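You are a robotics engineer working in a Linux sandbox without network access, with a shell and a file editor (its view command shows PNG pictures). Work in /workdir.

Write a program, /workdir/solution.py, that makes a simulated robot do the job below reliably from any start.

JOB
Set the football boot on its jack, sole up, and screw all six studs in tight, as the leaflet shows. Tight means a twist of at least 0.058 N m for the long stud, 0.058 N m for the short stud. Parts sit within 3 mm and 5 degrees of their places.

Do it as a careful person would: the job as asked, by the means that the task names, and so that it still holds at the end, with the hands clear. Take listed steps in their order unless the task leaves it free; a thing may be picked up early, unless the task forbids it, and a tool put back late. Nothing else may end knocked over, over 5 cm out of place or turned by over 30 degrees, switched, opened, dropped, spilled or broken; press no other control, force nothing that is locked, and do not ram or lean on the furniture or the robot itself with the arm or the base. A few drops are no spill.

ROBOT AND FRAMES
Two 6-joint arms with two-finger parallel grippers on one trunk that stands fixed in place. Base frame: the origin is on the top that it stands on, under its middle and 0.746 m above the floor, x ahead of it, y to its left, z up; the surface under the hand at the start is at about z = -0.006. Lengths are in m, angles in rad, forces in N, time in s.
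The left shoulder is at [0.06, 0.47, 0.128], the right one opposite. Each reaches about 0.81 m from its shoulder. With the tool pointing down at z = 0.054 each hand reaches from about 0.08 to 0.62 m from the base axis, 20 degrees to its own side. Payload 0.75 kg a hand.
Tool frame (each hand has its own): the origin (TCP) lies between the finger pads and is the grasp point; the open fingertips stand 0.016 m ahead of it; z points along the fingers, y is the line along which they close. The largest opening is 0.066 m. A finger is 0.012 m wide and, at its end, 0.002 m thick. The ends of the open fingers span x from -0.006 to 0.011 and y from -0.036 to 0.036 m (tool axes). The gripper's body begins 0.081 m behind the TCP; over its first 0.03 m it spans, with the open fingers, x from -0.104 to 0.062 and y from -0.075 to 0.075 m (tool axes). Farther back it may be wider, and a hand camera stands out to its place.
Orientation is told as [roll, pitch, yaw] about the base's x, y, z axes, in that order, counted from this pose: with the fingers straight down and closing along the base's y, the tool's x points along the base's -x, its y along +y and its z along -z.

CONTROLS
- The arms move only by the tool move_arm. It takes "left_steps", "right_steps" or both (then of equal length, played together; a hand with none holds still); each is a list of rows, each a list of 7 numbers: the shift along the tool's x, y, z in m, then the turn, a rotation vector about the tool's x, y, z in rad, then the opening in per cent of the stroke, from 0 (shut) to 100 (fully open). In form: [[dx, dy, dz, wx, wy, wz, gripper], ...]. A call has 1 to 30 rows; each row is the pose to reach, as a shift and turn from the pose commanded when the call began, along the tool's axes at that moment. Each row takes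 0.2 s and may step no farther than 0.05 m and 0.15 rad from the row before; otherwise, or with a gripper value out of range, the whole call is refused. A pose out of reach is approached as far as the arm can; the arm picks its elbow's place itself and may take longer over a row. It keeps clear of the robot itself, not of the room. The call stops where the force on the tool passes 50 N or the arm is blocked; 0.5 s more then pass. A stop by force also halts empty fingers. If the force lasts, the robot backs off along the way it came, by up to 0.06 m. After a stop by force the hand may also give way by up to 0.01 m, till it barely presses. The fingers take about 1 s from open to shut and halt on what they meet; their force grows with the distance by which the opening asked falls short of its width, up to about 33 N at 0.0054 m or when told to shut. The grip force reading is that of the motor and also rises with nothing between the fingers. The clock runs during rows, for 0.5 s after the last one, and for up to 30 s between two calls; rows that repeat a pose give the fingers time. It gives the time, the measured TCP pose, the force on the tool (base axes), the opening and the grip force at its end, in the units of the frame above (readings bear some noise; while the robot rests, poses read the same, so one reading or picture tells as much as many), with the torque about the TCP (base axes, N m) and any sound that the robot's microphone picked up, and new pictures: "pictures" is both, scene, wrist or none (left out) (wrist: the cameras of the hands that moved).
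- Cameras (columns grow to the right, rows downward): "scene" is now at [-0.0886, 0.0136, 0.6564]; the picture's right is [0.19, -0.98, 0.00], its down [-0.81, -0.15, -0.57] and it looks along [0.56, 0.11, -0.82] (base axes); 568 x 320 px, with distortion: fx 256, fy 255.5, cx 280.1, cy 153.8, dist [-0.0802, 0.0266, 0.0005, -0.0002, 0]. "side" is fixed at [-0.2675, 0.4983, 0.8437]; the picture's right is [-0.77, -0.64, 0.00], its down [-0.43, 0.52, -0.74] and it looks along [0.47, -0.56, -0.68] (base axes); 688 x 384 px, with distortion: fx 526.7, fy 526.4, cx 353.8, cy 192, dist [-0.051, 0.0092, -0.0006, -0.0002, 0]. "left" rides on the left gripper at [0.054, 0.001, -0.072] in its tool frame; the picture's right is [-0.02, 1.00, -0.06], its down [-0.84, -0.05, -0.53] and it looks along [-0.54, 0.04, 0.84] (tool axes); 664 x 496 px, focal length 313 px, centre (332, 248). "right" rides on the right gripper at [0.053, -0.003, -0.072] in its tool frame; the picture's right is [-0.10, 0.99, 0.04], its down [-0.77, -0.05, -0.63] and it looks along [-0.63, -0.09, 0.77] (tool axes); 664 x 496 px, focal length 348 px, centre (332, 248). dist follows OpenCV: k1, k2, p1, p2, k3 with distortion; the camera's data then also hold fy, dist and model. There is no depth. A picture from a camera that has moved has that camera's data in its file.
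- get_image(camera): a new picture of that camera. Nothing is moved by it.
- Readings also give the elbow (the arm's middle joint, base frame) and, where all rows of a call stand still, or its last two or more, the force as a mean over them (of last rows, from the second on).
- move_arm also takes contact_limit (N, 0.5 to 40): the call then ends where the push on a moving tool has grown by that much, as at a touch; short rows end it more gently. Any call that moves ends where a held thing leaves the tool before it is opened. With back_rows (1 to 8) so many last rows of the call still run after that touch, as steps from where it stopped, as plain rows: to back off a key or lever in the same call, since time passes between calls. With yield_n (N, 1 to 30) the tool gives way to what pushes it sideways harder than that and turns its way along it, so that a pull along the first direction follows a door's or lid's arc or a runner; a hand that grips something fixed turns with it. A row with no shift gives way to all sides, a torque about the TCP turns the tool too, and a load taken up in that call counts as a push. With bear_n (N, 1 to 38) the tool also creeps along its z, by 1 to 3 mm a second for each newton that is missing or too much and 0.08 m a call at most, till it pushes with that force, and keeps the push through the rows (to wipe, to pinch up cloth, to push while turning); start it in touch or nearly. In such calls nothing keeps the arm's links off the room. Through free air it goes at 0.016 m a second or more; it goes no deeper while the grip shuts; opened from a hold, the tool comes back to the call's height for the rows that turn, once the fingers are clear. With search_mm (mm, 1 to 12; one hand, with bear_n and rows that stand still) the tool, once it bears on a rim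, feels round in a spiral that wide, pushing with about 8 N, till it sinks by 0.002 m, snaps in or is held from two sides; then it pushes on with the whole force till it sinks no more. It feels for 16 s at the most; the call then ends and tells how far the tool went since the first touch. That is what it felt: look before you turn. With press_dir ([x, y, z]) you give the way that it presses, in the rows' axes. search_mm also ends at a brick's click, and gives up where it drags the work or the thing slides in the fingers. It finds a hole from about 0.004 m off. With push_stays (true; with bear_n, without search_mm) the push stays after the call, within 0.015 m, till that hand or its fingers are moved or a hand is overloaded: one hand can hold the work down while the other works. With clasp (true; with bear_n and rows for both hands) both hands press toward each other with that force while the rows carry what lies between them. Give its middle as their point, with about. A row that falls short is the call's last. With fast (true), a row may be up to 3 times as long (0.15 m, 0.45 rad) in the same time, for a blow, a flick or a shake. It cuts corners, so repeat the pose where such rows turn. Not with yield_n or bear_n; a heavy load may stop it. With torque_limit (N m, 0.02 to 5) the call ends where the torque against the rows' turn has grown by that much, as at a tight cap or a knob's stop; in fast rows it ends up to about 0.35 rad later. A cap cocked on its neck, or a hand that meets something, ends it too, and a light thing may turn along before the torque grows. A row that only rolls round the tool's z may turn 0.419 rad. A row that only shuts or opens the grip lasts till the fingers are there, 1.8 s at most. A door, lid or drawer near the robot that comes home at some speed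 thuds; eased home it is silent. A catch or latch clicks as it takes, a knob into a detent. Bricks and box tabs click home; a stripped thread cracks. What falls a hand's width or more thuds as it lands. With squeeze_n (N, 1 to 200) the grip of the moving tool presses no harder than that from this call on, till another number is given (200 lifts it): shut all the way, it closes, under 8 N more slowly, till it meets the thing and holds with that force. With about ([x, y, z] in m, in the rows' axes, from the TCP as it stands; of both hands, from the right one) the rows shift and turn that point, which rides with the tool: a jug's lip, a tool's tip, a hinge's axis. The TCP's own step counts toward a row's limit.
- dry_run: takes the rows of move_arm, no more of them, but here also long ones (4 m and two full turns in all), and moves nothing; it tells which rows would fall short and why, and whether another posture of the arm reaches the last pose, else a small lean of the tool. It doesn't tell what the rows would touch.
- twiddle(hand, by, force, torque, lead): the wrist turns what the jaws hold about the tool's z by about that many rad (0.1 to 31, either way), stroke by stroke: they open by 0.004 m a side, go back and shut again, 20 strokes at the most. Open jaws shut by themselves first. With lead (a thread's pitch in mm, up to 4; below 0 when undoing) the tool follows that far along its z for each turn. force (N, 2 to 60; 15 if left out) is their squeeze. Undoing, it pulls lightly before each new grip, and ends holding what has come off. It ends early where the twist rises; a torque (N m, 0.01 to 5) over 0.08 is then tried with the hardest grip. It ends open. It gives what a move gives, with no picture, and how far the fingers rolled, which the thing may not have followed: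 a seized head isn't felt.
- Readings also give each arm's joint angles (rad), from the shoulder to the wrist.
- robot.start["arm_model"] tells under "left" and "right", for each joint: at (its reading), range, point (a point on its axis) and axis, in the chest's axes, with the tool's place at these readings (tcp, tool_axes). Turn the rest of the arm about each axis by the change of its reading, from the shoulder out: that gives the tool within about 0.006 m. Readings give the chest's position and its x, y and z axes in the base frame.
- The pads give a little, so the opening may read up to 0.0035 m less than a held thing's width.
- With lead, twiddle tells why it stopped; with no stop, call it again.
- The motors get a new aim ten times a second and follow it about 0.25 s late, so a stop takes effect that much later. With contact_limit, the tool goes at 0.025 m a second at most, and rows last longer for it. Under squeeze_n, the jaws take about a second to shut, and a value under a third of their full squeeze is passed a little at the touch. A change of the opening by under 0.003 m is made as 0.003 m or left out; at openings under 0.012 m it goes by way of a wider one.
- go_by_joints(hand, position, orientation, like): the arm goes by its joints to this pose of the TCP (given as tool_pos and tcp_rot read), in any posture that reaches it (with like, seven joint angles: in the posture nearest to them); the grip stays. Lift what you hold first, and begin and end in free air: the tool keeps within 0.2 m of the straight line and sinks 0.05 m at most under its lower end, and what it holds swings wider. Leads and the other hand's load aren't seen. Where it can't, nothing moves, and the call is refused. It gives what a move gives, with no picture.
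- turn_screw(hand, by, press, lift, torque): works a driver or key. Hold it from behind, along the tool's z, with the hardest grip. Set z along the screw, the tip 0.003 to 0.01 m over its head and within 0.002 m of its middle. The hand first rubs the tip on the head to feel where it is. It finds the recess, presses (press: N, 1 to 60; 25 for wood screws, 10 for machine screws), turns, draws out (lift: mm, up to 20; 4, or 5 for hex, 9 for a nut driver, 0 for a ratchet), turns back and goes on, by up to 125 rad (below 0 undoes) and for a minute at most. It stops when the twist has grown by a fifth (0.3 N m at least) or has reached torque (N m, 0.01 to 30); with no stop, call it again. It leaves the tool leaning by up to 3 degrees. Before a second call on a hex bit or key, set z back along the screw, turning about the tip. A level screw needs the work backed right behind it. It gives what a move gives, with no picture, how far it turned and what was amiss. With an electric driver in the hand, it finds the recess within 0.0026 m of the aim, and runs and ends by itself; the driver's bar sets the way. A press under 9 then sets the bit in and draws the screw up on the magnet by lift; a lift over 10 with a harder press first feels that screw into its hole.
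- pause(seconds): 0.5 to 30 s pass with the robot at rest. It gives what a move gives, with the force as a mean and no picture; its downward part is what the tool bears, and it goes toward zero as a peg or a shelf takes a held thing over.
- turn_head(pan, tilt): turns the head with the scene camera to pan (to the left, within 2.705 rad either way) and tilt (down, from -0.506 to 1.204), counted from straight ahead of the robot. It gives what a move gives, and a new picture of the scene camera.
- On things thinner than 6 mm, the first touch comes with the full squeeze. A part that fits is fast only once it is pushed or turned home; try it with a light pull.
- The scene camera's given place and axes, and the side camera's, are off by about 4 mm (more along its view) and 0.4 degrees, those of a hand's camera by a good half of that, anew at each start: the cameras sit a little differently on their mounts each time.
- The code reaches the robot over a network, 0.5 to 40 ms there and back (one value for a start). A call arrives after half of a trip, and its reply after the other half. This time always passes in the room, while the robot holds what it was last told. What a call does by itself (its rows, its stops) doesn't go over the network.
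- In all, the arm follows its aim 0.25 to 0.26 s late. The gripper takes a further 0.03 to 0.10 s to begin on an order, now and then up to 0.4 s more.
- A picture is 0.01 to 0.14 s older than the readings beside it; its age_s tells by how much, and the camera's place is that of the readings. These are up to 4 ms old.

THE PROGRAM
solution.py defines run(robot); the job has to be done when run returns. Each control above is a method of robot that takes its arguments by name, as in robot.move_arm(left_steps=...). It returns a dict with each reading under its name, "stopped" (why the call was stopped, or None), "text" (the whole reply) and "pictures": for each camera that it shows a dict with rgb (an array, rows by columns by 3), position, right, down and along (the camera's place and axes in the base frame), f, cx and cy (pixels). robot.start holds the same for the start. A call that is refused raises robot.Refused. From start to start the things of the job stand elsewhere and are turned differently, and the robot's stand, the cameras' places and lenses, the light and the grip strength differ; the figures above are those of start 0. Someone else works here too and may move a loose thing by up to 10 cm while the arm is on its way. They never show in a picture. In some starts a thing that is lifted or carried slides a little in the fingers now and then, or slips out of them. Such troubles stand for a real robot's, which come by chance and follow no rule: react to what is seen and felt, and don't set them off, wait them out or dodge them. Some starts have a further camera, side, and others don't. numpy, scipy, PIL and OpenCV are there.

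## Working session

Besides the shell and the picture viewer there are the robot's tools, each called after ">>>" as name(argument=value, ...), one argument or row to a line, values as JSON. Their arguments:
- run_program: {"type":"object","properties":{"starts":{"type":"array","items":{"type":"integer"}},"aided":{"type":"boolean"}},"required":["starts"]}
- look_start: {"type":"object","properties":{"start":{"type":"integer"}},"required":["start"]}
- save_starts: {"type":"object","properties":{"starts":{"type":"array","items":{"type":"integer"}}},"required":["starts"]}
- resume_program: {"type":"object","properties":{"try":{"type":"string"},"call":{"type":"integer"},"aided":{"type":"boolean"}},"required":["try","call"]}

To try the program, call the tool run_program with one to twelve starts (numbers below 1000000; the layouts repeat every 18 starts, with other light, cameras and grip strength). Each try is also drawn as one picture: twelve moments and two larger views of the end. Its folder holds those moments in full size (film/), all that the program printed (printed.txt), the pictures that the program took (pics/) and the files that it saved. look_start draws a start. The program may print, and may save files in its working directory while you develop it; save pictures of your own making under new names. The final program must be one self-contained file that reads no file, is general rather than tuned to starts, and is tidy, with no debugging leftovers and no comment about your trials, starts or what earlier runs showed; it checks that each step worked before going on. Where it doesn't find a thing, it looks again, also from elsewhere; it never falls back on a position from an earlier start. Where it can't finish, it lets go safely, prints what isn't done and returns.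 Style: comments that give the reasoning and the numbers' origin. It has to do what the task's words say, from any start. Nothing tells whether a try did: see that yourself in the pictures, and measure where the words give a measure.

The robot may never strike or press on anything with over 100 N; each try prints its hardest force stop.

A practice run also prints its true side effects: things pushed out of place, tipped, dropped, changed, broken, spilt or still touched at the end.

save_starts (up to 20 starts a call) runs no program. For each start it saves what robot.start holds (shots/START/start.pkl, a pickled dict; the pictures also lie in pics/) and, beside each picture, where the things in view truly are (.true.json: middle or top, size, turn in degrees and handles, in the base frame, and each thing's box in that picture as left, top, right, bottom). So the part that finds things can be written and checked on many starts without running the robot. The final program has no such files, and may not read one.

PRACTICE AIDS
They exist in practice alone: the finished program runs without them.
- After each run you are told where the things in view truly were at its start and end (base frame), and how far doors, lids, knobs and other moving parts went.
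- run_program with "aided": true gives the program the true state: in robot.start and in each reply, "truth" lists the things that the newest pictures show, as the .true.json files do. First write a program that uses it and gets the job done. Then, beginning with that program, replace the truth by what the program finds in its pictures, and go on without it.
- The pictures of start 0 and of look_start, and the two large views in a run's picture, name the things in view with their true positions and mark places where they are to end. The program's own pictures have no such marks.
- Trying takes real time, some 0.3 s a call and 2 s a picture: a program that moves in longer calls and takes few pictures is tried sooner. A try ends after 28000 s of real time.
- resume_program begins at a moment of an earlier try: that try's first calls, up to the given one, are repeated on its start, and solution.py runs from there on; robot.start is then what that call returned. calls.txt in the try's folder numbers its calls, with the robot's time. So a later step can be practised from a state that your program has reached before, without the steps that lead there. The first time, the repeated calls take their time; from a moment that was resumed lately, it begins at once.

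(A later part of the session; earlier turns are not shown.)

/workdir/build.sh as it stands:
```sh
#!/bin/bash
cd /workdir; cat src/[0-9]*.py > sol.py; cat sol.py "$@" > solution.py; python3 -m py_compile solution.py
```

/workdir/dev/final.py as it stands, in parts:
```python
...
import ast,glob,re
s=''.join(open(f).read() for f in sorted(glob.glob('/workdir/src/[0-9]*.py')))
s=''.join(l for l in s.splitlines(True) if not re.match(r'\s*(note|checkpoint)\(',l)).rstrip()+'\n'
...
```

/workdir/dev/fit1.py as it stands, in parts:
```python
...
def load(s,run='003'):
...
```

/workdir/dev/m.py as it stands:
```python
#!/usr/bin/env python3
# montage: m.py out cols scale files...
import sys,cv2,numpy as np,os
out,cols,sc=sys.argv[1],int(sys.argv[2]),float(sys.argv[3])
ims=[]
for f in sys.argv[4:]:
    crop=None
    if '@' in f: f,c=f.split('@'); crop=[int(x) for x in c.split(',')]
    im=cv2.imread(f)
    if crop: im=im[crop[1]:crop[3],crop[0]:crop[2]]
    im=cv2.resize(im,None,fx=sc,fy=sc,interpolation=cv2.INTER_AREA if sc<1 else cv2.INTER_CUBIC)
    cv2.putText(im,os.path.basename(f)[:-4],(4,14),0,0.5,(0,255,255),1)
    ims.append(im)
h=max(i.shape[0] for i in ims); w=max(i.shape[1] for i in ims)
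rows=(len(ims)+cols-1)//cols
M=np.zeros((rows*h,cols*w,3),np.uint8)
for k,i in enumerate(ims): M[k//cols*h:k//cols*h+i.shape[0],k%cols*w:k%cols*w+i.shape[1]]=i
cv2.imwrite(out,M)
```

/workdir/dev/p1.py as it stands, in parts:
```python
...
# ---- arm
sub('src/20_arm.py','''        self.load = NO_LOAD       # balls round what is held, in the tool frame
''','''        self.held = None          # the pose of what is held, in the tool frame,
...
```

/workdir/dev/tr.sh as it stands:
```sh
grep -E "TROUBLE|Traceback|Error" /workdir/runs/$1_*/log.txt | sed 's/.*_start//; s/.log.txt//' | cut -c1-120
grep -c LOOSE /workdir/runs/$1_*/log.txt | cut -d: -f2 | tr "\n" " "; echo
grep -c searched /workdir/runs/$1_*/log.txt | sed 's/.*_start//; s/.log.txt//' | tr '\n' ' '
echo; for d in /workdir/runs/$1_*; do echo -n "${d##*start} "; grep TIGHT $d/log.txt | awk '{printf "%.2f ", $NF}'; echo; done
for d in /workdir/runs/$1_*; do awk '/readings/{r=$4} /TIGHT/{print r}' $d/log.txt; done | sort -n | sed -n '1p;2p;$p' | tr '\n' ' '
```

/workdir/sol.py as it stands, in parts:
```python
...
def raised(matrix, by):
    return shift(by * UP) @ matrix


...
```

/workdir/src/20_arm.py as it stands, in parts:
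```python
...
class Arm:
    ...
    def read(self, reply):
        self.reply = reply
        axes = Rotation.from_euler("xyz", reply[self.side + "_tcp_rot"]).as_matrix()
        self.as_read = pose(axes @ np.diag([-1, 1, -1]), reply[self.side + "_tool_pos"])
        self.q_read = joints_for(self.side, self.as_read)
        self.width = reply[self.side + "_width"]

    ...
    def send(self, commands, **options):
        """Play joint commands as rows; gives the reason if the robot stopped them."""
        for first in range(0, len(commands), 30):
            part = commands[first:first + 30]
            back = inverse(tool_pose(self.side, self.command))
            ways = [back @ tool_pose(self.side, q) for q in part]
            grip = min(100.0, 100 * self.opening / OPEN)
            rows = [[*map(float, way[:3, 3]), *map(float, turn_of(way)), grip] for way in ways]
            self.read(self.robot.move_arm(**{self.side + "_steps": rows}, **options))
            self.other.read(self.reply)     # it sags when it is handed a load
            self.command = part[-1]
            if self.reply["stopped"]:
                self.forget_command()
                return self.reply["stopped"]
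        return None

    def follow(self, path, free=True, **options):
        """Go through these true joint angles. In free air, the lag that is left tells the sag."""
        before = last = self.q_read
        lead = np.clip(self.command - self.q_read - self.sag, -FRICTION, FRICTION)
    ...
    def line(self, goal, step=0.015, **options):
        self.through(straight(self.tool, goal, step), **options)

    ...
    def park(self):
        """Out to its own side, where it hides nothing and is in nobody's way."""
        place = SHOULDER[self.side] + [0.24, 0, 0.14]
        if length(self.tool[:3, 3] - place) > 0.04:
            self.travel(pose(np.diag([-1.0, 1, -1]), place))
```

View /workdir/runs/082_start308/film.png

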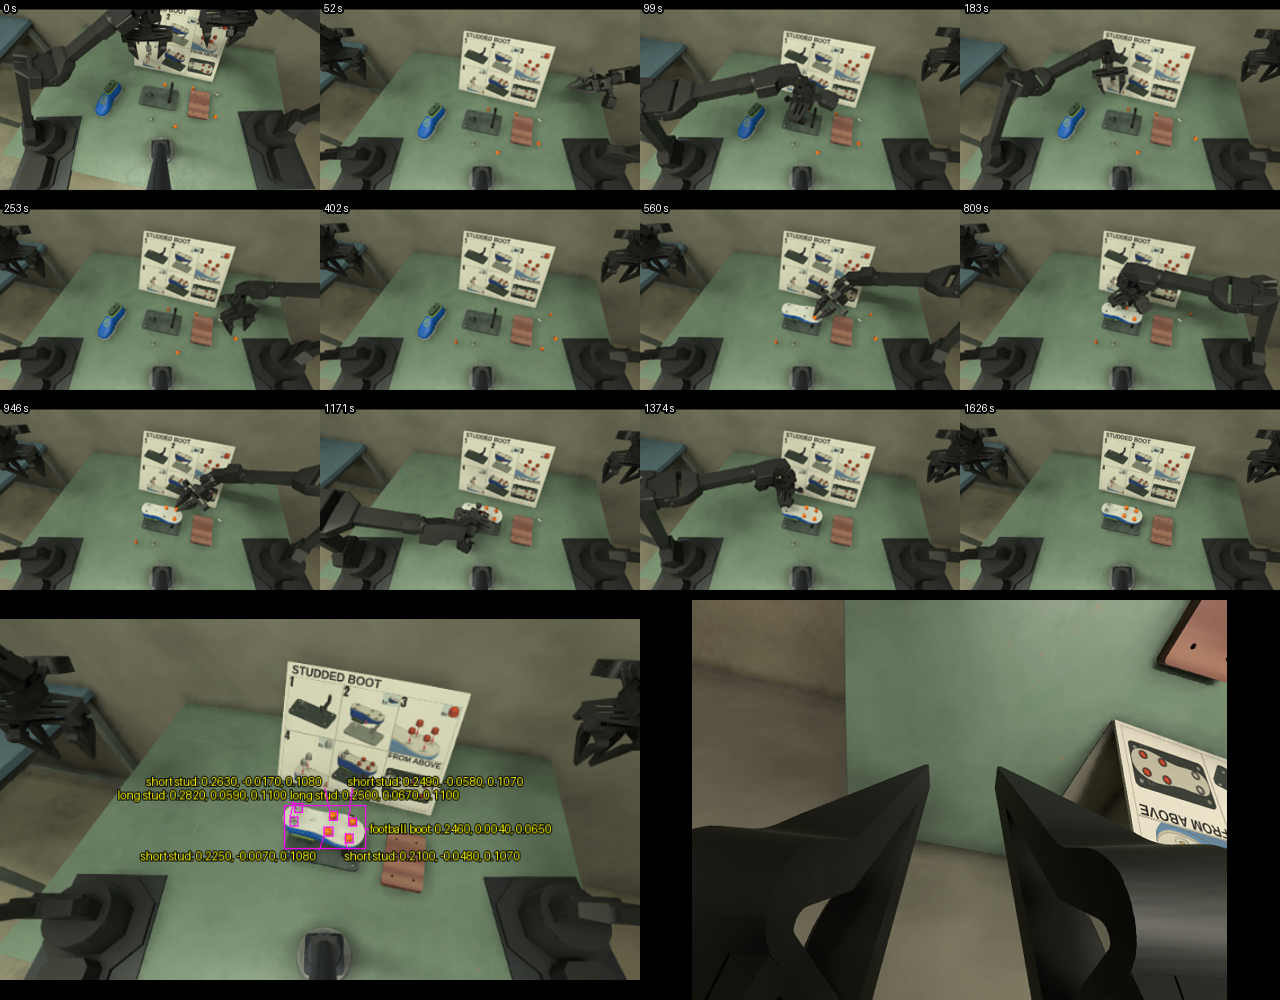

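```bash
cd /workdir && rm -f dev/v.png; P=runs/082_start308/pics; python3 dev/m.py dev/v.png 4 0.48 $P/518_left.png $P/523_right.png $P/530_right.png $P/677_left.png $P/682_left.png $P/686_left.png $P/698_left.png $P/703_left.png; sed -n '464,476p;620,634p' runs/082_start308/calls.txt | awk '{printf "%s:%s%s ", $1,$2,($4=="move_arm"?"":"*")}'; cat > solution.py <<'E'
def run(robot):
    s = robot.start
    print(s.get("stopped"))
    print({k: s[k] for k in s if k.endswith(("tool_pos", "tcp_rot", "wrist_force", "width"))})
E
```

```text
464:867.9 465:870.0 466:870.9 467:875.6 468:879.7 469:880.6 470:880.6* 471:885.8 472:889.0 473:892.0 474:892.9 475:892.9* 476:895.5 620:1091.7 621:1093.6 622:1094.5 623:1099.5 624:1103.0 625:1103.0* 626:1110.8 627:1112.7 628:1113.7 629:1113.7* 630:1115.5 631:1120.6 632:1121.9 633:1122.0* 634:1124.1 
```

View /workdir/dev/v.png

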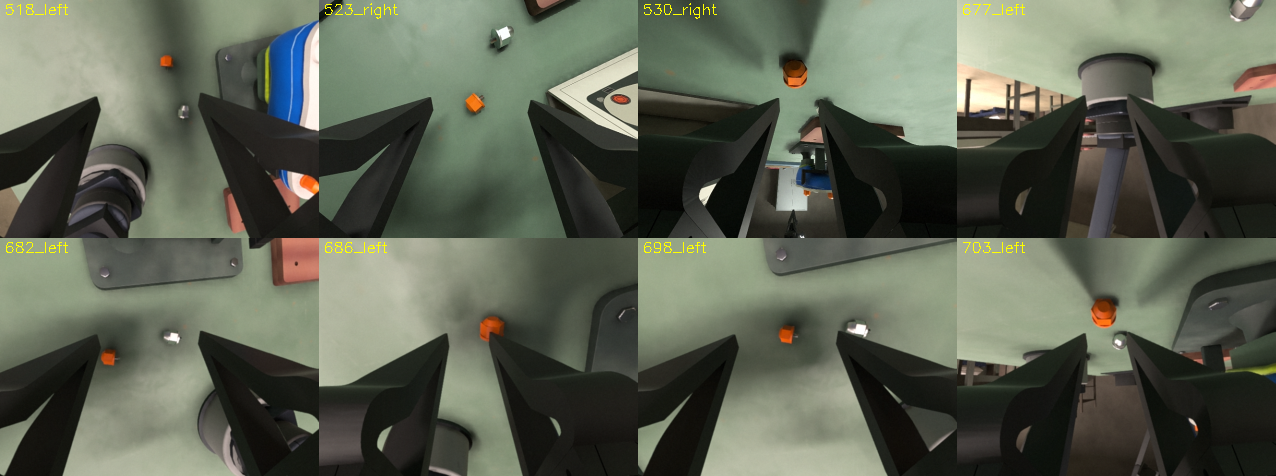

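>>> resume_program(
  try="082_start308",
  call=243,
)

```text
start 308: the program ran to its end; ended at 571 s after 0 calls; force stops 0; side effects: none; picture: runs/083_start308/film.png
truly, at the start (base frame, m): football boot middle [0.244, 0.239, 0.035], turned 150.0 degrees; long stud middle [0.143, 0.042, 0.003], turned 59.0 degrees; long stud middle [0.261, -0.28, 0.003], turned 76.0 degrees; short stud middle [0.107, -0.066, 0.003], turned -162.0 degrees; short stud middle [0.322, -0.028, 0.003], turned 168.0 degrees; short stud middle [0.294, -0.166, 0.003], turned 3.0 degrees; short stud middle [0.144, -0.25, 0.003], turned 143.0 degrees; leaflet middle [0.486, -0.096, 0.128], turned -107.0 degrees
truly, at the end (base frame, m): football boot middle [0.246, 0.003, 0.065], turned -103.0 degrees; long stud middle [0.143, 0.042, 0.003], turned 59.0 degrees; long stud middle [0.261, -0.28, 0.003], turned 76.0 degrees; short stud middle [0.212, -0.05, 0.113], turned -35.0 degrees; short stud middle [0.15, 0.115, 0.003], turned 60.0 degrees; short stud middle [0.292, -0.336, 0.003], turned -90.0 degrees; short stud middle [0.167, -0.332, 0.003], turned 140.0 degrees; leaflet middle [0.486, -0.096, 0.128], turned -107.0 degrees
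None
{'left_tool_pos': [0.3108, 0.4661, 0.274], 'left_tcp_rot': [-0.087, -0.075, -0.045], 'left_wrist_force': [-0.1, 0.8, 0.9], 'left_width': 0.0655, 'right_tool_pos': [0.2178, -0.0554, 0.1495], 'right_tcp_rot': [0.017, 0.032, 0.595], 'right_wrist_force': [-2.7, -5.5, -2.0], 'right_width': 0.0659}
```

>>> resume_program(
  try="082_start308",
  call=623,
)

```text
start 308: the program ran to its end; ended at 1099 s after 0 calls; force stops 0; side effects: none; picture: runs/084_start308/film.png
truly, at the start (base frame, m): football boot middle [0.244, 0.239, 0.035], turned 150.0 degrees; long stud middle [0.143, 0.042, 0.003], turned 59.0 degrees; long stud middle [0.261, -0.28, 0.003], turned 76.0 degrees; short stud middle [0.107, -0.066, 0.003], turned -162.0 degrees; short stud middle [0.322, -0.028, 0.003], turned 168.0 degrees; short stud middle [0.294, -0.166, 0.003], turned 3.0 degrees; short stud middle [0.144, -0.25, 0.003], turned 143.0 degrees; leaflet middle [0.486, -0.096, 0.128], turned -107.0 degrees
truly, at the end (base frame, m): football boot middle [0.246, 0.003, 0.065], turned -104.0 degrees; long stud middle [0.143, 0.042, 0.003], turned 59.0 degrees; long stud middle [0.261, -0.28, 0.003], turned 76.0 degrees; short stud middle [0.212, -0.049, 0.108], turned 15.0 degrees; short stud middle [0.15, 0.115, 0.003], turned 60.0 degrees; short stud middle [0.25, -0.059, 0.108], turned -7.0 degrees; short stud middle [0.264, -0.017, 0.108], turned -44.0 degrees
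None
{'left_tool_pos': [0.0601, 0.0679, 0.2153], 'left_tcp_rot': [0.558, -0.965, -2.841], 'left_wrist_force': [1.4, -0.3, 2.8], 'left_width': 0.0269, 'right_tool_pos': [0.2886, -0.4706, 0.2639], 'right_tcp_rot': [0.092, 0.035, -0.005], 'right_wrist_force': [5.3, 0.3, 3.5], 'right_width': 0.0659}
```

```bash
cd /workdir && P=runs/082_start308/pics; for n in 385_left 391_right 397_right 677_left 703_left; do python3 -c "
import json;d=json.load(open('$P/$n.json'));print('$n',{k:d[k] for k in d if k in('position','along','down','age_s')})"; done; rm -f dev/v.png; python3 dev/m.py dev/v.png 4 0.48 $P/385_left.png $P/391_right.png $P/397_right.png $(ls runs/084_start308/film/*.png | tail -1)
```

```text
385_left {'position': [0.1366, 0.164, 0.1027], 'down': [-0.2142, -0.1063, 0.971], 'along': [-0.5775, -0.788, -0.2136], 'age_s': 0.051}
391_right {'position': [0.0979, -0.2733, 0.0744], 'down': [0.4526, -0.0343, 0.891], 'along': [0.6699, -0.6464, -0.3653], 'age_s': 0.023}
397_right {'position': [0.318, -0.0827, 0.239], 'down': [0.5991, -0.6713, -0.4364], 'along': [-0.2813, 0.3338, -0.8997], 'age_s': 0.028}
677_left {'position': [0.1335, 0.1713, 0.0894], 'down': [-0.1162, -0.0255, 0.9929], 'along': [-0.5778, -0.8113, -0.0884], 'age_s': 0.044}
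703_left {'position': [0.2182, 0.1913, 0.0549], 'down': [-0.1528, -0.1136, 0.9817], 'along': [-0.4148, -0.8942, -0.168], 'age_s': 0.041}
```

View /workdir/dev/v.png

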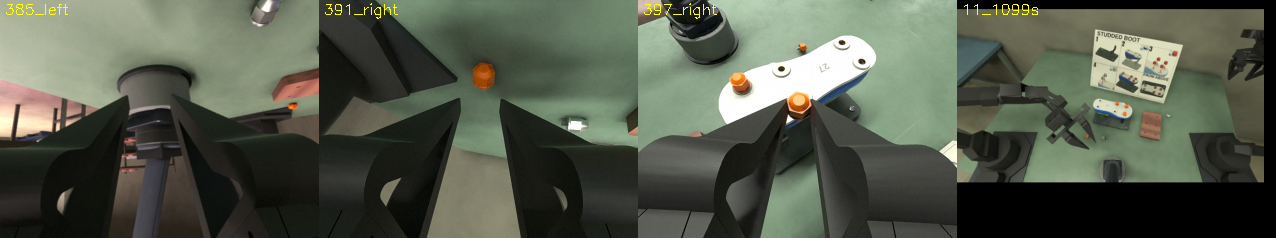

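```bash
cd /workdir; sed -n '1,80p' runs/082_start308/calls.txt | awk '{printf "%s:%s%s ", $1,$2,($4=="move_arm"?"":"*")}'; echo; ls runs/082_start308/pics | grep png | head -36 | sed 's/.png//' | tr '\n' ' '; cat > solution.py <<'E'
def run(robot):
    s = robot.start
    print("\n".join(l[:300] for l in s["text"].split("\n") if not l.startswith(("right_", "chest", "head", "left_wrist_t", "left_elbow", "left_grip"))))
E
```

```text
1:4.0 2:6.7 3:7.8* 4:13.2 5:13.2* 6:20.0 7:20.1* 8:26.9 9:30.4 10:30.4* 11:37.3 12:39.8 13:39.9* 14:46.8 15:52.1 16:52.1* 17:59.0 18:65.4 19:65.4* 20:72.2 21:73.5 22:77.1 23:77.1* 24:81.8 25:81.8* 26:88.8 27:91.8 28:91.8* 29:98.7 30:101.6 31:101.6* 32:108.5 33:110.6 34:110.6* 35:113.7 36:113.7* 37:120.6 38:125.5 39:125.5* 40:129.8 41:129.8* 42:133.0 43:133.0* 44:140.6 45:140.6* 46:146.6 47:146.6* 48:153.5 49:158.2 50:158.2* 51:163.8 52:163.8* 53:168.8 54:168.8* 55:172.8 56:175.2 57:175.2* 58:182.8 59:184.5 60:184.5* 61:187.5 62:188.8 63:188.8* 64:194.8 65:197.3 66:198.3* 67:201.2 68:202.9 69:202.9* 70:206.4 71:208.9 72:208.9* 73:213.8 74:217.3 75:217.3* 76:221.9 77:224.1 78:224.1* 79:228.2 80:230.5 
000_left 000_right 000_scene 000_side 004_scene 007_right 010_right 014_right 018_right 023_right 028_right 033_left 036_left 040_left 044_left 048_left 050_left 054_right 057_right 059_right 062_right 064_right 068_left 071_left 073_left 077_left 081_left 084_left 088_scene 091_left 095_left 098_left 102_left 1043_left 1045_left 1047_left 
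```

>>> resume_program(
  try="082_start308",
  call=623,
)

```text
start 308: the program ran to its end; ended at 1099 s after 0 calls; force stops 0; side effects: none; picture: runs/085_start308/film.png
truly, at the start (base frame, m): football boot middle [0.244, 0.239, 0.035], turned 150.0 degrees; long stud middle [0.143, 0.042, 0.003], turned 59.0 degrees; long stud middle [0.261, -0.28, 0.003], turned 76.0 degrees; short stud middle [0.107, -0.066, 0.003], turned -162.0 degrees; short stud middle [0.322, -0.028, 0.003], turned 168.0 degrees; short stud middle [0.294, -0.166, 0.003], turned 3.0 degrees; short stud middle [0.144, -0.25, 0.003], turned 143.0 degrees; leaflet middle [0.486, -0.096, 0.128], turned -107.0 degrees
truly, at the end (base frame, m): football boot middle [0.246, 0.003, 0.065], turned -104.0 degrees; long stud middle [0.143, 0.042, 0.003], turned 59.0 degrees; long stud middle [0.261, -0.28, 0.003], turned 76.0 degrees; short stud middle [0.212, -0.049, 0.108], turned 15.0 degrees; short stud middle [0.15, 0.115, 0.003], turned 60.0 degrees; short stud middle [0.25, -0.059, 0.108], turned -7.0 degrees; short stud middle [0.264, -0.017, 0.108], turned -44.0 degrees
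time_s: 1099.0
left_tool_pos: [0.0601, 0.0679, 0.2153]
left_tcp_rot: [0.558, -0.965, -2.841]
left_wrist_force: [1.4, -0.3, 2.8]
left_width: 0.0269
left_joint angles: [1.197, -0.18, 0.0, 2.169, 1.246, 0.885, -2.073]
left joints allow a turn about the tool's z of: [0.873, -5.061]
```

>>> resume_program(
  try="082_start308",
  call=53,
)

```text
start 308: the program ran to its end; ended at 169 s after 0 calls; force stops 0; side effects: none; picture: runs/086_start308/film.png
truly, at the start (base frame, m): football boot middle [0.244, 0.239, 0.035], turned 150.0 degrees; long stud middle [0.143, 0.042, 0.003], turned 59.0 degrees; long stud middle [0.261, -0.28, 0.003], turned 76.0 degrees; short stud middle [0.107, -0.066, 0.003], turned -162.0 degrees; short stud middle [0.322, -0.028, 0.003], turned 168.0 degrees; short stud middle [0.294, -0.166, 0.003], turned 3.0 degrees; short stud middle [0.144, -0.25, 0.003], turned 143.0 degrees; leaflet middle [0.486, -0.096, 0.128], turned -107.0 degrees
truly, at the end (base frame, m): football boot middle [0.244, 0.239, 0.035], turned 150.0 degrees; long stud middle [0.143, 0.042, 0.003], turned 59.0 degrees; long stud middle [0.261, -0.28, 0.003], turned 76.0 degrees; short stud middle [0.107, -0.066, 0.003], turned -162.0 degrees; short stud middle [0.322, -0.028, 0.003], turned 168.0 degrees; short stud middle [0.294, -0.166, 0.003], turned 3.0 degrees; short stud middle [0.167, -0.332, 0.003], turned 140.0 degrees
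time_s: 168.8
left_tool_pos: [0.1862, 0.3685, 0.0548]
left_tcp_rot: [-0.248, 0.759, 0.129]
left_wrist_force: [5.6, -1.7, -3.2]
left_width: 0.0659
left_joint angles: [0.141, 0.016, 0.0, 2.438, 0.435, 1.395, 0.133]
left joints allow a turn about the tool's z of: [3.142, -2.793]
```

>>> resume_program(
  try="082_start308",
  call=55,
)

```text
start 308: the program ran to its end; ended at 173 s after 0 calls; force stops 0; side effects: none; picture: runs/087_start308/film.png
truly, at the start (base frame, m): football boot middle [0.244, 0.239, 0.035], turned 150.0 degrees; long stud middle [0.143, 0.042, 0.003], turned 59.0 degrees; long stud middle [0.261, -0.28, 0.003], turned 76.0 degrees; short stud middle [0.107, -0.066, 0.003], turned -162.0 degrees; short stud middle [0.322, -0.028, 0.003], turned 168.0 degrees; short stud middle [0.294, -0.166, 0.003], turned 3.0 degrees; short stud middle [0.144, -0.25, 0.003], turned 143.0 degrees; leaflet middle [0.486, -0.096, 0.128], turned -107.0 degrees
truly, at the end (base frame, m): football boot middle [0.244, 0.239, 0.035], turned 150.0 degrees; long stud middle [0.143, 0.042, 0.003], turned 59.0 degrees; long stud middle [0.261, -0.28, 0.003], turned 76.0 degrees; short stud middle [0.107, -0.066, 0.003], turned -162.0 degrees; short stud middle [0.322, -0.028, 0.003], turned 168.0 degrees; short stud middle [0.294, -0.166, 0.003], turned 3.0 degrees; short stud middle [0.167, -0.332, 0.003], turned 140.0 degrees
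time_s: 172.8
left_tool_pos: [0.1751, 0.3659, 0.0542]
left_tcp_rot: [-0.175, 0.7, 0.019]
left_wrist_force: [4.4, -2.4, -3.8]
left_width: 0.0655
left_joint angles: [0.271, -0.026, 0.0, 2.443, 0.363, 1.375, 0.161]
left hand out of reach, approached as far as the arm can: row 7 (row 7: the arm would meet the robot's body; short by 0.004 m and 0.087 rad)
left joints allow a turn about the tool's z of: [1.745, 0.0]
```

```bash
cd /workdir && cat runs/0[3-8]*/log.txt | grep "   ! " | sed "s/.*! [a-z_]* //; s/\] (.*//; s/[0-9.-]\+/N/g" | cut -c1-230 | sort | uniq -c | sort -rn | head -24
```

```text
     38 ['the right tool went since the first touch: [N, N, N]']
     18 ['the right tool went since the first touch: [N, N, N]', 'stopped in row N (right hand): it sank and bears again, or is held from two sides; the commanded pose is now t']
     13 ['stopped in row N (right hand): the force on the tool passed its limit at N N (the readings are from after the'
     10 ['stopped in row N (right hand): the held thing left the tool; the commanded pose is now the measured one'
      9 ['stopped in row N (left hand): the held thing left the tool; the commanded pose is now the measured one'
      7 ['right hand out of reach, approached as far as the arm can: row N (row N: the arm is stretched; short by N m ', 'the right tool went since the first touch: [N, N, N]']
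      4 ['heard: thud'
      3 ['heard: thud', 'stopped in row N (left hand): the held thing left the tool; the commanded pose is now the measured one'
      2 ['right hand out of reach, approached as far as the arm can: row N (row N: the arm is stretched; short by N '
      1 ['stopped in row N (right hand): the held thing left the tool; the commanded pose is now the measured one']
      1 ['stopped in row N (right hand): the arm was blocked; the commanded pose is now the measured one'
      1 ['stopped in row N (right hand): the arm was blocked (hand on something outside); the commanded pose is now the'
      1 ['stopped in row N (right hand): the arm was blocked (hand on something outside); the commanded pose is now the '
      1 ['right hand out of reach, approached as far as the arm can: row N, N, N, N (row N: the arm is stretched; short ', 'the right tool went since the first touch: [N, N, N]']
      1 ['right hand out of reach, approached as far as the arm can: row N, N (row N: the arm is stretched; short by N', 'the right tool went since the first touch: [N, N, N]']
      1 ['right hand out of reach, approached as far as the arm can: row N (row N: the arm is stretched; short by N m'
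      1 ['heard: thud', 'stopped in row N (right hand): the held thing left the tool; the commanded pose is now the measured one'
      1 ["right hand out of reach, approached as far as the arm can: row N (row N: the arm would meet the robot's body; "
```

```bash
cd /workdir; grep "out of reach" runs/0[3-8]*/log.txt | sed 's/runs.//; s/.log.txt: */ /; s/! move_arm.*can://; s/\] (.*//; s/ \+/ /g' | cut -c1-120; sed -n '/^SHOULDER/,/^def span\|^def box/p' src/10_geometry.py | head -5; grep -n -A12 "^def in_range\|^def awkwardness" src/10_geometry.py | cut -d- -f2- | head -24; grep -n "^LOWEST\|^HIGHEST" src/*.py; cat > solution.py <<'E'
def run(robot):
    def go(name, rows):
        r = robot.move_arm(left_steps=[list(map(float, x)) + [0, 0, 0, 100] for x in rows])
        print(name, r["time_s"], r["left_tool_pos"], r["left_tcp_rot"], r["stopped"], [l[50:200] for l in r["text"].split("\n") if "reach" in l])
        return r
    go("out", [(-.02 * k, 0, 0) for k in range(1, 11)])
    r = go("beyond+back", [(-.01 * k, 0, 0) for k in list(range(1, 14)) + list(range(12, -1, -1))])
    print([k for k in r if not k.startswith(("left_", "right_"))])
    go("hold", [(0, 0, 0)] * 2)
    go("back 30", [(.01 * k, 0, 0) for k in (1, 2, 3, 3)])
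    go("beyond", [(-.02 * k, 0, 0) for k in range(1, 11)])
    go("hold", [(0, 0, 0)] * 2)
    go("back 30", [(.01 * k, 0, 0) for k in (1, 2, 3, 3)])
E
```

```text
030_start41 184 476 row 5 (row 5: the arm is stretched; short by 0.0 m ', 'the right tool went since the first touch: [-
030_start41 195 512 row 5 (row 5: the arm is stretched; short by 0.0 m ', 'the right tool went since the first touch: [-
032_start54 142 411 row 5 (row 5: the arm is stretched; short by 0.0 m ', 'the right tool went since the first touch: [0
032_start59 152 387 row 5 (row 5: the arm is stretched; short by 0.0 m ', 'the right tool went since the first touch: [-
032_start59 163 429 row 5 (row 5: the arm is stretched; short by 0.0 m ', 'the right tool went since the first touch: [0
032_start61 143 334 row 2, 3, 4, 5 (row 2: the arm is stretched; short ', 'the right tool went since the first touch: [0
032_start61 147 357 row 3 (row 3: the arm is stretched; short by 0.009 '
032_start61 169 459 row 3 (row 3: the arm is stretched; short by 0.007 '
032_start61 176 482 row 5 (row 5: the arm is stretched; short by 0.0 m ', 'the right tool went since the first touch: [-
032_start61 198 568 row 4, 5 (row 4: the arm is stretched; short by 0.0', 'the right tool went since the first touch: [-
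032_start61 200 575 row 2 (row 2: the arm is stretched; short by 0.01 m'
032_start61 223 669 row 5 (row 5: the arm is stretched; short by 0.0 m ', 'the right tool went since the first touch: [-
077_start283 1315 2651 row 9 (row 9: the arm would meet the robot's body; "
SHOULDER = {"left": np.array([0.06, 0.47, 0.128]), "right": np.array([0.06, -0.47, 0.128])}
UPPER_ARM, CRANK, FOREARM, HAND = 0.3059, 0.196, 0.3, 0.1998
# Inside the true ranges, and off the stretched elbow and wrist, where the arm is ill to steer.
LOWEST = np.array([-2.9, -1.6, 0.5, -2.85, 0.3, -2.85])
HIGHEST = np.array([2.9, 1.15, 3.0, 2.85, 2.08, 2.85])
148:def in_range(q):
    return bool(np.all(q >= LOWEST) and np.all(q <= HIGHEST))


152:def awkwardness(q):
    """0 for an easy posture; grows by 1 for each joint that is at the end of its range."""
    room = np.minimum(q - LOWEST, HIGHEST - q)
    return float(np.sum(np.clip(1 - room / 0.5, 0, None) ** 2) + 0.05 * q[3] ** 2)


# --------------------------------------------------------------- obstacles

def box(frame, low, high, rounding=0.0):
    """A solid between two corners in a frame, its upright edges rounded by this radius."""
    low, high = np.array(low, float), np.array(high, float)
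    return frame @ shift((low + high) / 2), (high - low) / 2, rounding

src/10_geometry.py:117:LOWEST = np.array([-2.9, -1.6, 0.5, -2.85, 0.3, -2.85])
src/10_geometry.py:118:HIGHEST = np.array([2.9, 1.15, 3.0, 2.85, 2.08, 2.85])
```

>>> run_program(
  starts=[0],
  aided=true,
)

```text
start 0: the program ran to its end; ended at 9 s after 7 calls; force stops 3, the hardest at 87 N; side effects: none; picture: runs/088_start0/film.png
truly, at the start (base frame, m): football boot middle [0.278, 0.18, 0.034], turned -162.0 degrees; long stud middle [0.246, -0.271, 0.002], turned -180.0 degrees; long stud middle [0.353, -0.266, 0.002], turned 103.0 degrees; short stud middle [0.303, 0.022, 0.011], turned 146.0 degrees; short stud middle [0.208, -0.091, 0.002], turned 4.0 degrees; short stud middle [0.258, -0.304, 0.002], turned -148.0 degrees; short stud middle [0.328, -0.309, 0.002], turned -128.0 degrees; leaflet middle [0.494, -0.037, 0.127], turned -77.0 degrees
truly, at the end (base frame, m): football boot middle [0.278, 0.18, 0.034], turned -162.0 degrees; long stud middle [0.246, -0.271, 0.002], turned -180.0 degrees; long stud middle [0.353, -0.266, 0.002], turned 103.0 degrees; short stud middle [0.303, 0.022, 0.011], turned 146.0 degrees; short stud middle [0.208, -0.091, 0.002], turned 4.0 degrees; short stud middle [0.258, -0.304, 0.002], turned -148.0 degrees; short stud middle [0.328, -0.309, 0.002], turned -128.0 degrees; leaflet middle [0.494, -0.037, 0.127], turned -77.0 degrees
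out 1.8 [0.4702, 0.4648, 0.2405] [0.005, 0.068, 0.026] stopped in row 7 (left hand): the force on the tool passed its limit at 87 N (the readings are from after the stop); the commanded pose is now the measured one []
beyond+back 2.9 [0.4655, 0.4618, 0.2467] [0.003, 0.12, 0.047] stopped in row 3 (left hand): the force on the tool passed its limit at 72 N (the readings are from after the stop); the commanded pose is now the measured one []
['stopped', 'text', 'time_s', "left joints allow a turn about the tool's z of", 'chest position', 'chest axes', 'head pan, tilt', 'stops so far', 'stopped in row 3 (left hand)', 'truth', 'pictures']
hold 3.8 [0.4671, 0.463, 0.2444] [0.002, 0.1, 0.037] None []
back 30 5.1 [0.4403, 0.4634, 0.2436] [0.002, 0.103, 0.033] None []
beyond 6.3 [0.4642, 0.46, 0.2495] [0.0, 0.134, 0.049] stopped in row 4 (left hand): the force on the tool passed its limit at 63 N (the readings are from after the stop); the commanded pose is now the measured one []
hold 7.3 [0.4643, 0.4601, 0.2493] [0.0, 0.133, 0.047] None []
back 30 8.6 [0.4378, 0.4607, 0.2491] [0.0, 0.138, 0.043] None []
```

```bash
cd /workdir; cat > solution.py <<'E'
def run(robot):
    def go(name, rows):
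        r = robot.move_arm(left_steps=[[0.0, 0.0, -float(x), 0, 0, 0, 100] for x in rows], **LIMIT)
        print(name, r["time_s"], r["left_tool_pos"], r["left_tcp_rot"], r["stopped"], [l[50:200] for l in r["text"].split("\n") if "reach" in l])
        if r["stopped"]: raise SystemExit
    LIMIT = dict(contact_limit=30)
    go("up to the limit", [.02 * k for k in range(1, 16)])
    LIMIT = {}
    go("hold", [0] * 2)
    go("down 60", [-.02 * k for k in (1, 2, 3, 3)])
    go("beyond by 40+back", [.01 * k for k in list(range(1, 11)) + list(range(9, -1, -1))])
    go("hold", [0] * 2)
    go("down 60", [-.02 * k for k in (1, 2, 3, 3)])
    go("beyond by 10, slowly", [.0025 * k for k in range(1, 29)])
    go("down 60", [-.02 * k for k in (1, 2, 3, 3)])
E
```

```text
(no output)
```

>>> run_program(
  starts=[0],
  aided=true,
)

```text
start 0: the program ran to its end; ended at 20 s after 8 calls; force stops 0; side effects: none; picture: runs/089_start0/film.png
truly, at the start (base frame, m): football boot middle [0.278, 0.18, 0.034], turned -162.0 degrees; long stud middle [0.246, -0.271, 0.002], turned -180.0 degrees; long stud middle [0.353, -0.266, 0.002], turned 103.0 degrees; short stud middle [0.303, 0.022, 0.011], turned 146.0 degrees; short stud middle [0.208, -0.091, 0.002], turned 4.0 degrees; short stud middle [0.258, -0.304, 0.002], turned -148.0 degrees; short stud middle [0.328, -0.309, 0.002], turned -128.0 degrees; leaflet middle [0.494, -0.037, 0.127], turned -77.0 degrees
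truly, at the end (base frame, m): football boot middle [0.278, 0.18, 0.034], turned -162.0 degrees; long stud middle [0.246, -0.271, 0.002], turned -180.0 degrees; long stud middle [0.353, -0.266, 0.002], turned 103.0 degrees; short stud middle [0.303, 0.022, 0.011], turned 146.0 degrees; short stud middle [0.208, -0.091, 0.002], turned 4.0 degrees; short stud middle [0.258, -0.304, 0.002], turned -148.0 degrees; short stud middle [0.328, -0.309, 0.002], turned -128.0 degrees; leaflet middle [0.494, -0.037, 0.127], turned -77.0 degrees
up to the limit 6.6 [0.3992, 0.4675, 0.389] [0.004, 0.012, 0.002] None ['rm can: row 8 (row 8: joint 5 at its end (1 is at the shoulder); short by 0.009 m and 0.0 rad)']
hold 7.5 [0.3992, 0.4675, 0.389] [0.004, 0.012, 0.002] None []
down 60 8.8 [0.3993, 0.4675, 0.3253] [0.002, 0.025, -0.002] None []
beyond by 40+back 10.7 [0.3973, 0.4678, 0.3905] [0.002, 0.009, 0.0] None ['rm can: row 7 (row 7: joint 5 at its end (1 is at the shoulder); short by 0.01 m and 0.0 rad)']
hold 11.7 [0.3973, 0.4678, 0.3906] [0.002, 0.009, 0.0] None []
down 60 13.0 [0.3986, 0.4681, 0.328] [0.002, 0.025, 0.002] None []
beyond by 10, slowly 18.7 [0.399, 0.4679, 0.3915] [0.002, 0.004, 0.002] None ['rm can: row 26 (row 26: joint 5 at its end (1 is at the shoulder); short by 0.003 m and 0.0 rad)']
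down 60 20.0 [0.4005, 0.468, 0.3282] [0.002, 0.021, 0.002] None []
```

```bash
cd /workdir && python3 - <<'E'
def sub(p,old,new):
    p='/workdir/src/'+p; s=open(p).read()
    assert s.count(old)==1,old
    open(p,'w').write(s.replace(old,new))
sub('20_arm.py','''                return self.reply["stopped"]
''','''                return self.reply["stopped"]
            if "out of reach" in self.reply["text"]:
                # Such a row ends the call too, but the command keeps its lead on the arm.
                self.command = self.q_read + self.sag
                return "stopped at the end of its reach"
''')
E
grep -n -A22 "def look_at" src/70_workshop.py | cut -d- -f2-
cat > dev/e63.py <<'E'
_work=work
def work(shop):
    for arm in shop.arms:
        arm.park()
    for arm in shop.arms:
        try: arm.line(raised(arm.tool,0.3),0.03)
        except Trouble as t: print(t)
        arm.park(); print(arm.side,'sag',np.round(arm.sag*1e3))
    _work(shop)
    print([np.round(arm.sag*1e3) for arm in shop.arms])
E
./build.sh dev/dbg.py dev/e63.py
```

```text
UP):
        """A picture of these points from a clear viewpoint: near, square on and easy to reach."""
        solids, balls = arm.surroundings(OPEN)
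        # The fingers may open only on arrival, so nothing must stand between them either.
        balls = np.vstack([balls, hand_balls(OPEN / 2), hand_balls(0)])
        hiding, target = Solids(self.furniture()), points.mean(0)

        def cost(choice):
            tool, q = choice
            sight = target - carry(tool, self.brackets[arm][:3, 3])
            return (10 * (1 - self.in_sight(arm, tool, points, hiding).mean()) + 20 * length(sight)
                    + 2 * angle_between(sight, toward) + 0.5 * length(q - arm.q) + awkwardness(q))

        for tool, q in sorted(self.viewpoints(arm, target, distances, slant, 1500, toward), key=cost):
            if arm.clearance(q, solids, balls) > arm.margin:
                arm.travel(tool, OPEN)
                return self.picture(arm)
        raise Trouble(f"the {arm.side} hand has nowhere to look from")

    def calibrate(self, arm, wanted=6):
        """Look at holes and bolts from very different postures and solve for the arm's errors."""
        bench, taken, views = self.bench, [], []
        for _ in range(wanted + 6):
```

>>> run_program(
  starts=[308,17,7],
  aided=true,
)

```text
start 308: the program ran to its end; ended at 1349 s after 814 calls; force stops 0; side effects: none; picture: runs/090_start308/film.png
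truly, at the start (base frame, m): football boot middle [0.244, 0.239, 0.035], turned 150.0 degrees; long stud middle [0.143, 0.042, 0.003], turned 59.0 degrees; long stud middle [0.261, -0.28, 0.003], turned 76.0 degrees; short stud middle [0.107, -0.066, 0.003], turned -162.0 degrees; short stud middle [0.322, -0.028, 0.003], turned 168.0 degrees; short stud middle [0.294, -0.166, 0.003], turned 3.0 degrees; short stud middle [0.144, -0.25, 0.003], turned 143.0 degrees; leaflet middle [0.486, -0.096, 0.128], turned -107.0 degrees
truly, at the end (base frame, m): football boot middle [0.246, 0.003, 0.065], turned -104.0 degrees; long stud middle [0.281, 0.058, 0.11], turned 106.0 degrees; long stud middle [0.249, 0.067, 0.11], turned -94.0 degrees; short stud middle [0.263, -0.017, 0.108], turned 82.0 degrees; short stud middle [0.211, -0.049, 0.107], turned -63.0 degrees; short stud middle [0.249, -0.059, 0.108], turned -12.0 degrees; short stud middle [0.225, -0.007, 0.108], turned -163.0 degrees
the left arm was stopped at the end of its reach
left sag [-14.  -2.  -1.   9.   3.  -5.]
the right arm was stopped at the end of its reach
right sag [18. -6.  3. -9.  2. 19.]
[array([-10., -11.,   0., -12.,  -6.,  -4.]), array([ 31.,   3.,  -1., -25.,  -4.,  31.])]
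Done: the boot sits on its jack and all six studs are tight.

start 17: the program ran to its end; ended at 1450 s after 884 calls; force stops 0; side effects: none; picture: runs/090_start17/film.png
truly, at the start (base frame, m): football boot middle [0.173, 0.209, 0.033], turned -134.0 degrees; long stud middle [0.094, -0.102, 0.001], turned 89.0 degrees; long stud middle [0.127, -0.245, 0.001], turned -179.0 degrees; short stud middle [0.372, 0.034, 0.001], turned 112.0 degrees; short stud middle [0.091, -0.159, 0.001], turned -101.0 degrees; short stud middle [0.163, 0.009, 0.001], turned 109.0 degrees; short stud middle [0.161, -0.268, 0.001], turned -127.0 degrees
truly, at the end (base frame, m): football boot middle [0.242, 0.015, 0.064], turned -100.0 degrees; long stud middle [0.241, 0.081, 0.11], turned -30.0 degrees; long stud middle [0.274, 0.075, 0.11], turned -59.0 degrees; short stud middle [0.222, 0.003, 0.108], turned -64.0 degrees; short stud middle [0.211, -0.04, 0.108], turned -34.0 degrees; short stud middle [0.262, -0.004, 0.108], turned -174.0 degrees; short stud middle [0.251, -0.047, 0.108], turned 98.0 degrees
the left arm cannot go straight from here
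left sag [ 7. -1.  7. -6. -2.  8.]
the right arm cannot go straight from here
right sag [ 8. -4.  4. -2. -3.  5.]
[array([  7., -10.,  -5., -22.,   2.,  10.]), array([ 29.,  11., -10., -32.,   6.,  20.])]
Done: the boot sits on its jack and all six studs are tight.

start 7: the program ran to its end; ended at 1425 s after 887 calls; force stops 0; side effects: none; picture: runs/090_start7/film.png
truly, at the start (base frame, m): football boot middle [0.287, 0.248, 0.032], turned -110.0 degrees; long stud middle [0.265, -0.012, 0.001], turned -67.0 degrees; long stud middle [0.237, 0.04, 0.001], turned 105.0 degrees; short stud middle [0.224, -0.047, 0.001], turned -122.0 degrees; short stud middle [0.47, -0.179, 0.001], turned 62.0 degrees; short stud middle [0.286, 0.102, 0.01], turned 49.0 degrees; short stud middle [0.483, -0.114, 0.001], turned -61.0 degrees; leaflet middle [0.612, 0.174, 0.126], turned -80.0 degrees
truly, at the end (base frame, m): football boot middle [0.318, 0.059, 0.061], turned -82.0 degrees; long stud middle [0.298, 0.117, 0.105], turned -26.0 degrees; long stud middle [0.33, 0.122, 0.105], turned -141.0 degrees; short stud middle [0.303, 0.041, 0.102], turned -33.0 degrees; short stud middle [0.305, -0.001, 0.102], turned 81.0 degrees; short stud middle [0.341, 0.047, 0.103], turned -180.0 degrees; short stud middle [0.344, 0.004, 0.102], turned 69.0 degrees
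the left arm was stopped at the end of its reach
left sag [-10.   9.   0.  10.  -3.  -1.]
the right arm was stopped at the end of its reach
right sag [ 17. -12.  12. -19.  -3.  18.]
[array([  2., -10.,   1.,  -6.,   3.,   0.]), array([ 36.,  11., -21., -36.,   3.,  23.])]
Done: the boot sits on its jack and all six studs are tight.
```

```bash
cd /workdir && bash dev/tr.sh 090; echo; grep "out of reach" runs/090*/log.txt | cut -c6-150; python3 dev/final.py && cp solution.py dev/clean_091.py
```

```text
7: 123  186 TROUBLE the left arm was stopped in row 8 (left hand): the held thing left the tool; the commanded pose is n
0 0 0 
17:1 308:1 7:1 
17 6.60 6.59 6.60 6.60 6.61 6.54 
308 5.89 5.89 5.88 5.88 5.90 5.89 
7 6.64 6.65 6.64 6.63 6.63 6.64 
0.151 0.186 0.428 
090_start308/log.txt:  51  100    ! move_arm ['left hand out of reach, approached as far as the arm can: row 6 (row 6: joint 5 at its end (1 is a
090_start308/log.txt:  53  101    ! move_arm ['right hand out of reach, approached as far as the arm can: row 5 (row 5: joint 5 at its end (1 is 
090_start7/log.txt:  53   91    ! move_arm ['left hand out of reach, approached as far as the arm can: row 5 (row 5: joint 5 at its end (1 is at 
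090_start7/log.txt:  55   93    ! move_arm ['right hand out of reach, approached as far as the arm can: row 5 (row 5: joint 5 at its end (1 is at
lines 2709 longest 109 False []
```

```bash
cd /workdir && cmp dev/clean_091.py solution.py && echo same && wc solution.py && python3 -c "import ast;ast.parse(open('solution.py').read());print('ok')" && grep -n "open(\|imwrite\|pickle\|truth\|\.save(" solution.py | head
```

```text
same
  2709  17134 132211 solution.py
ok
```

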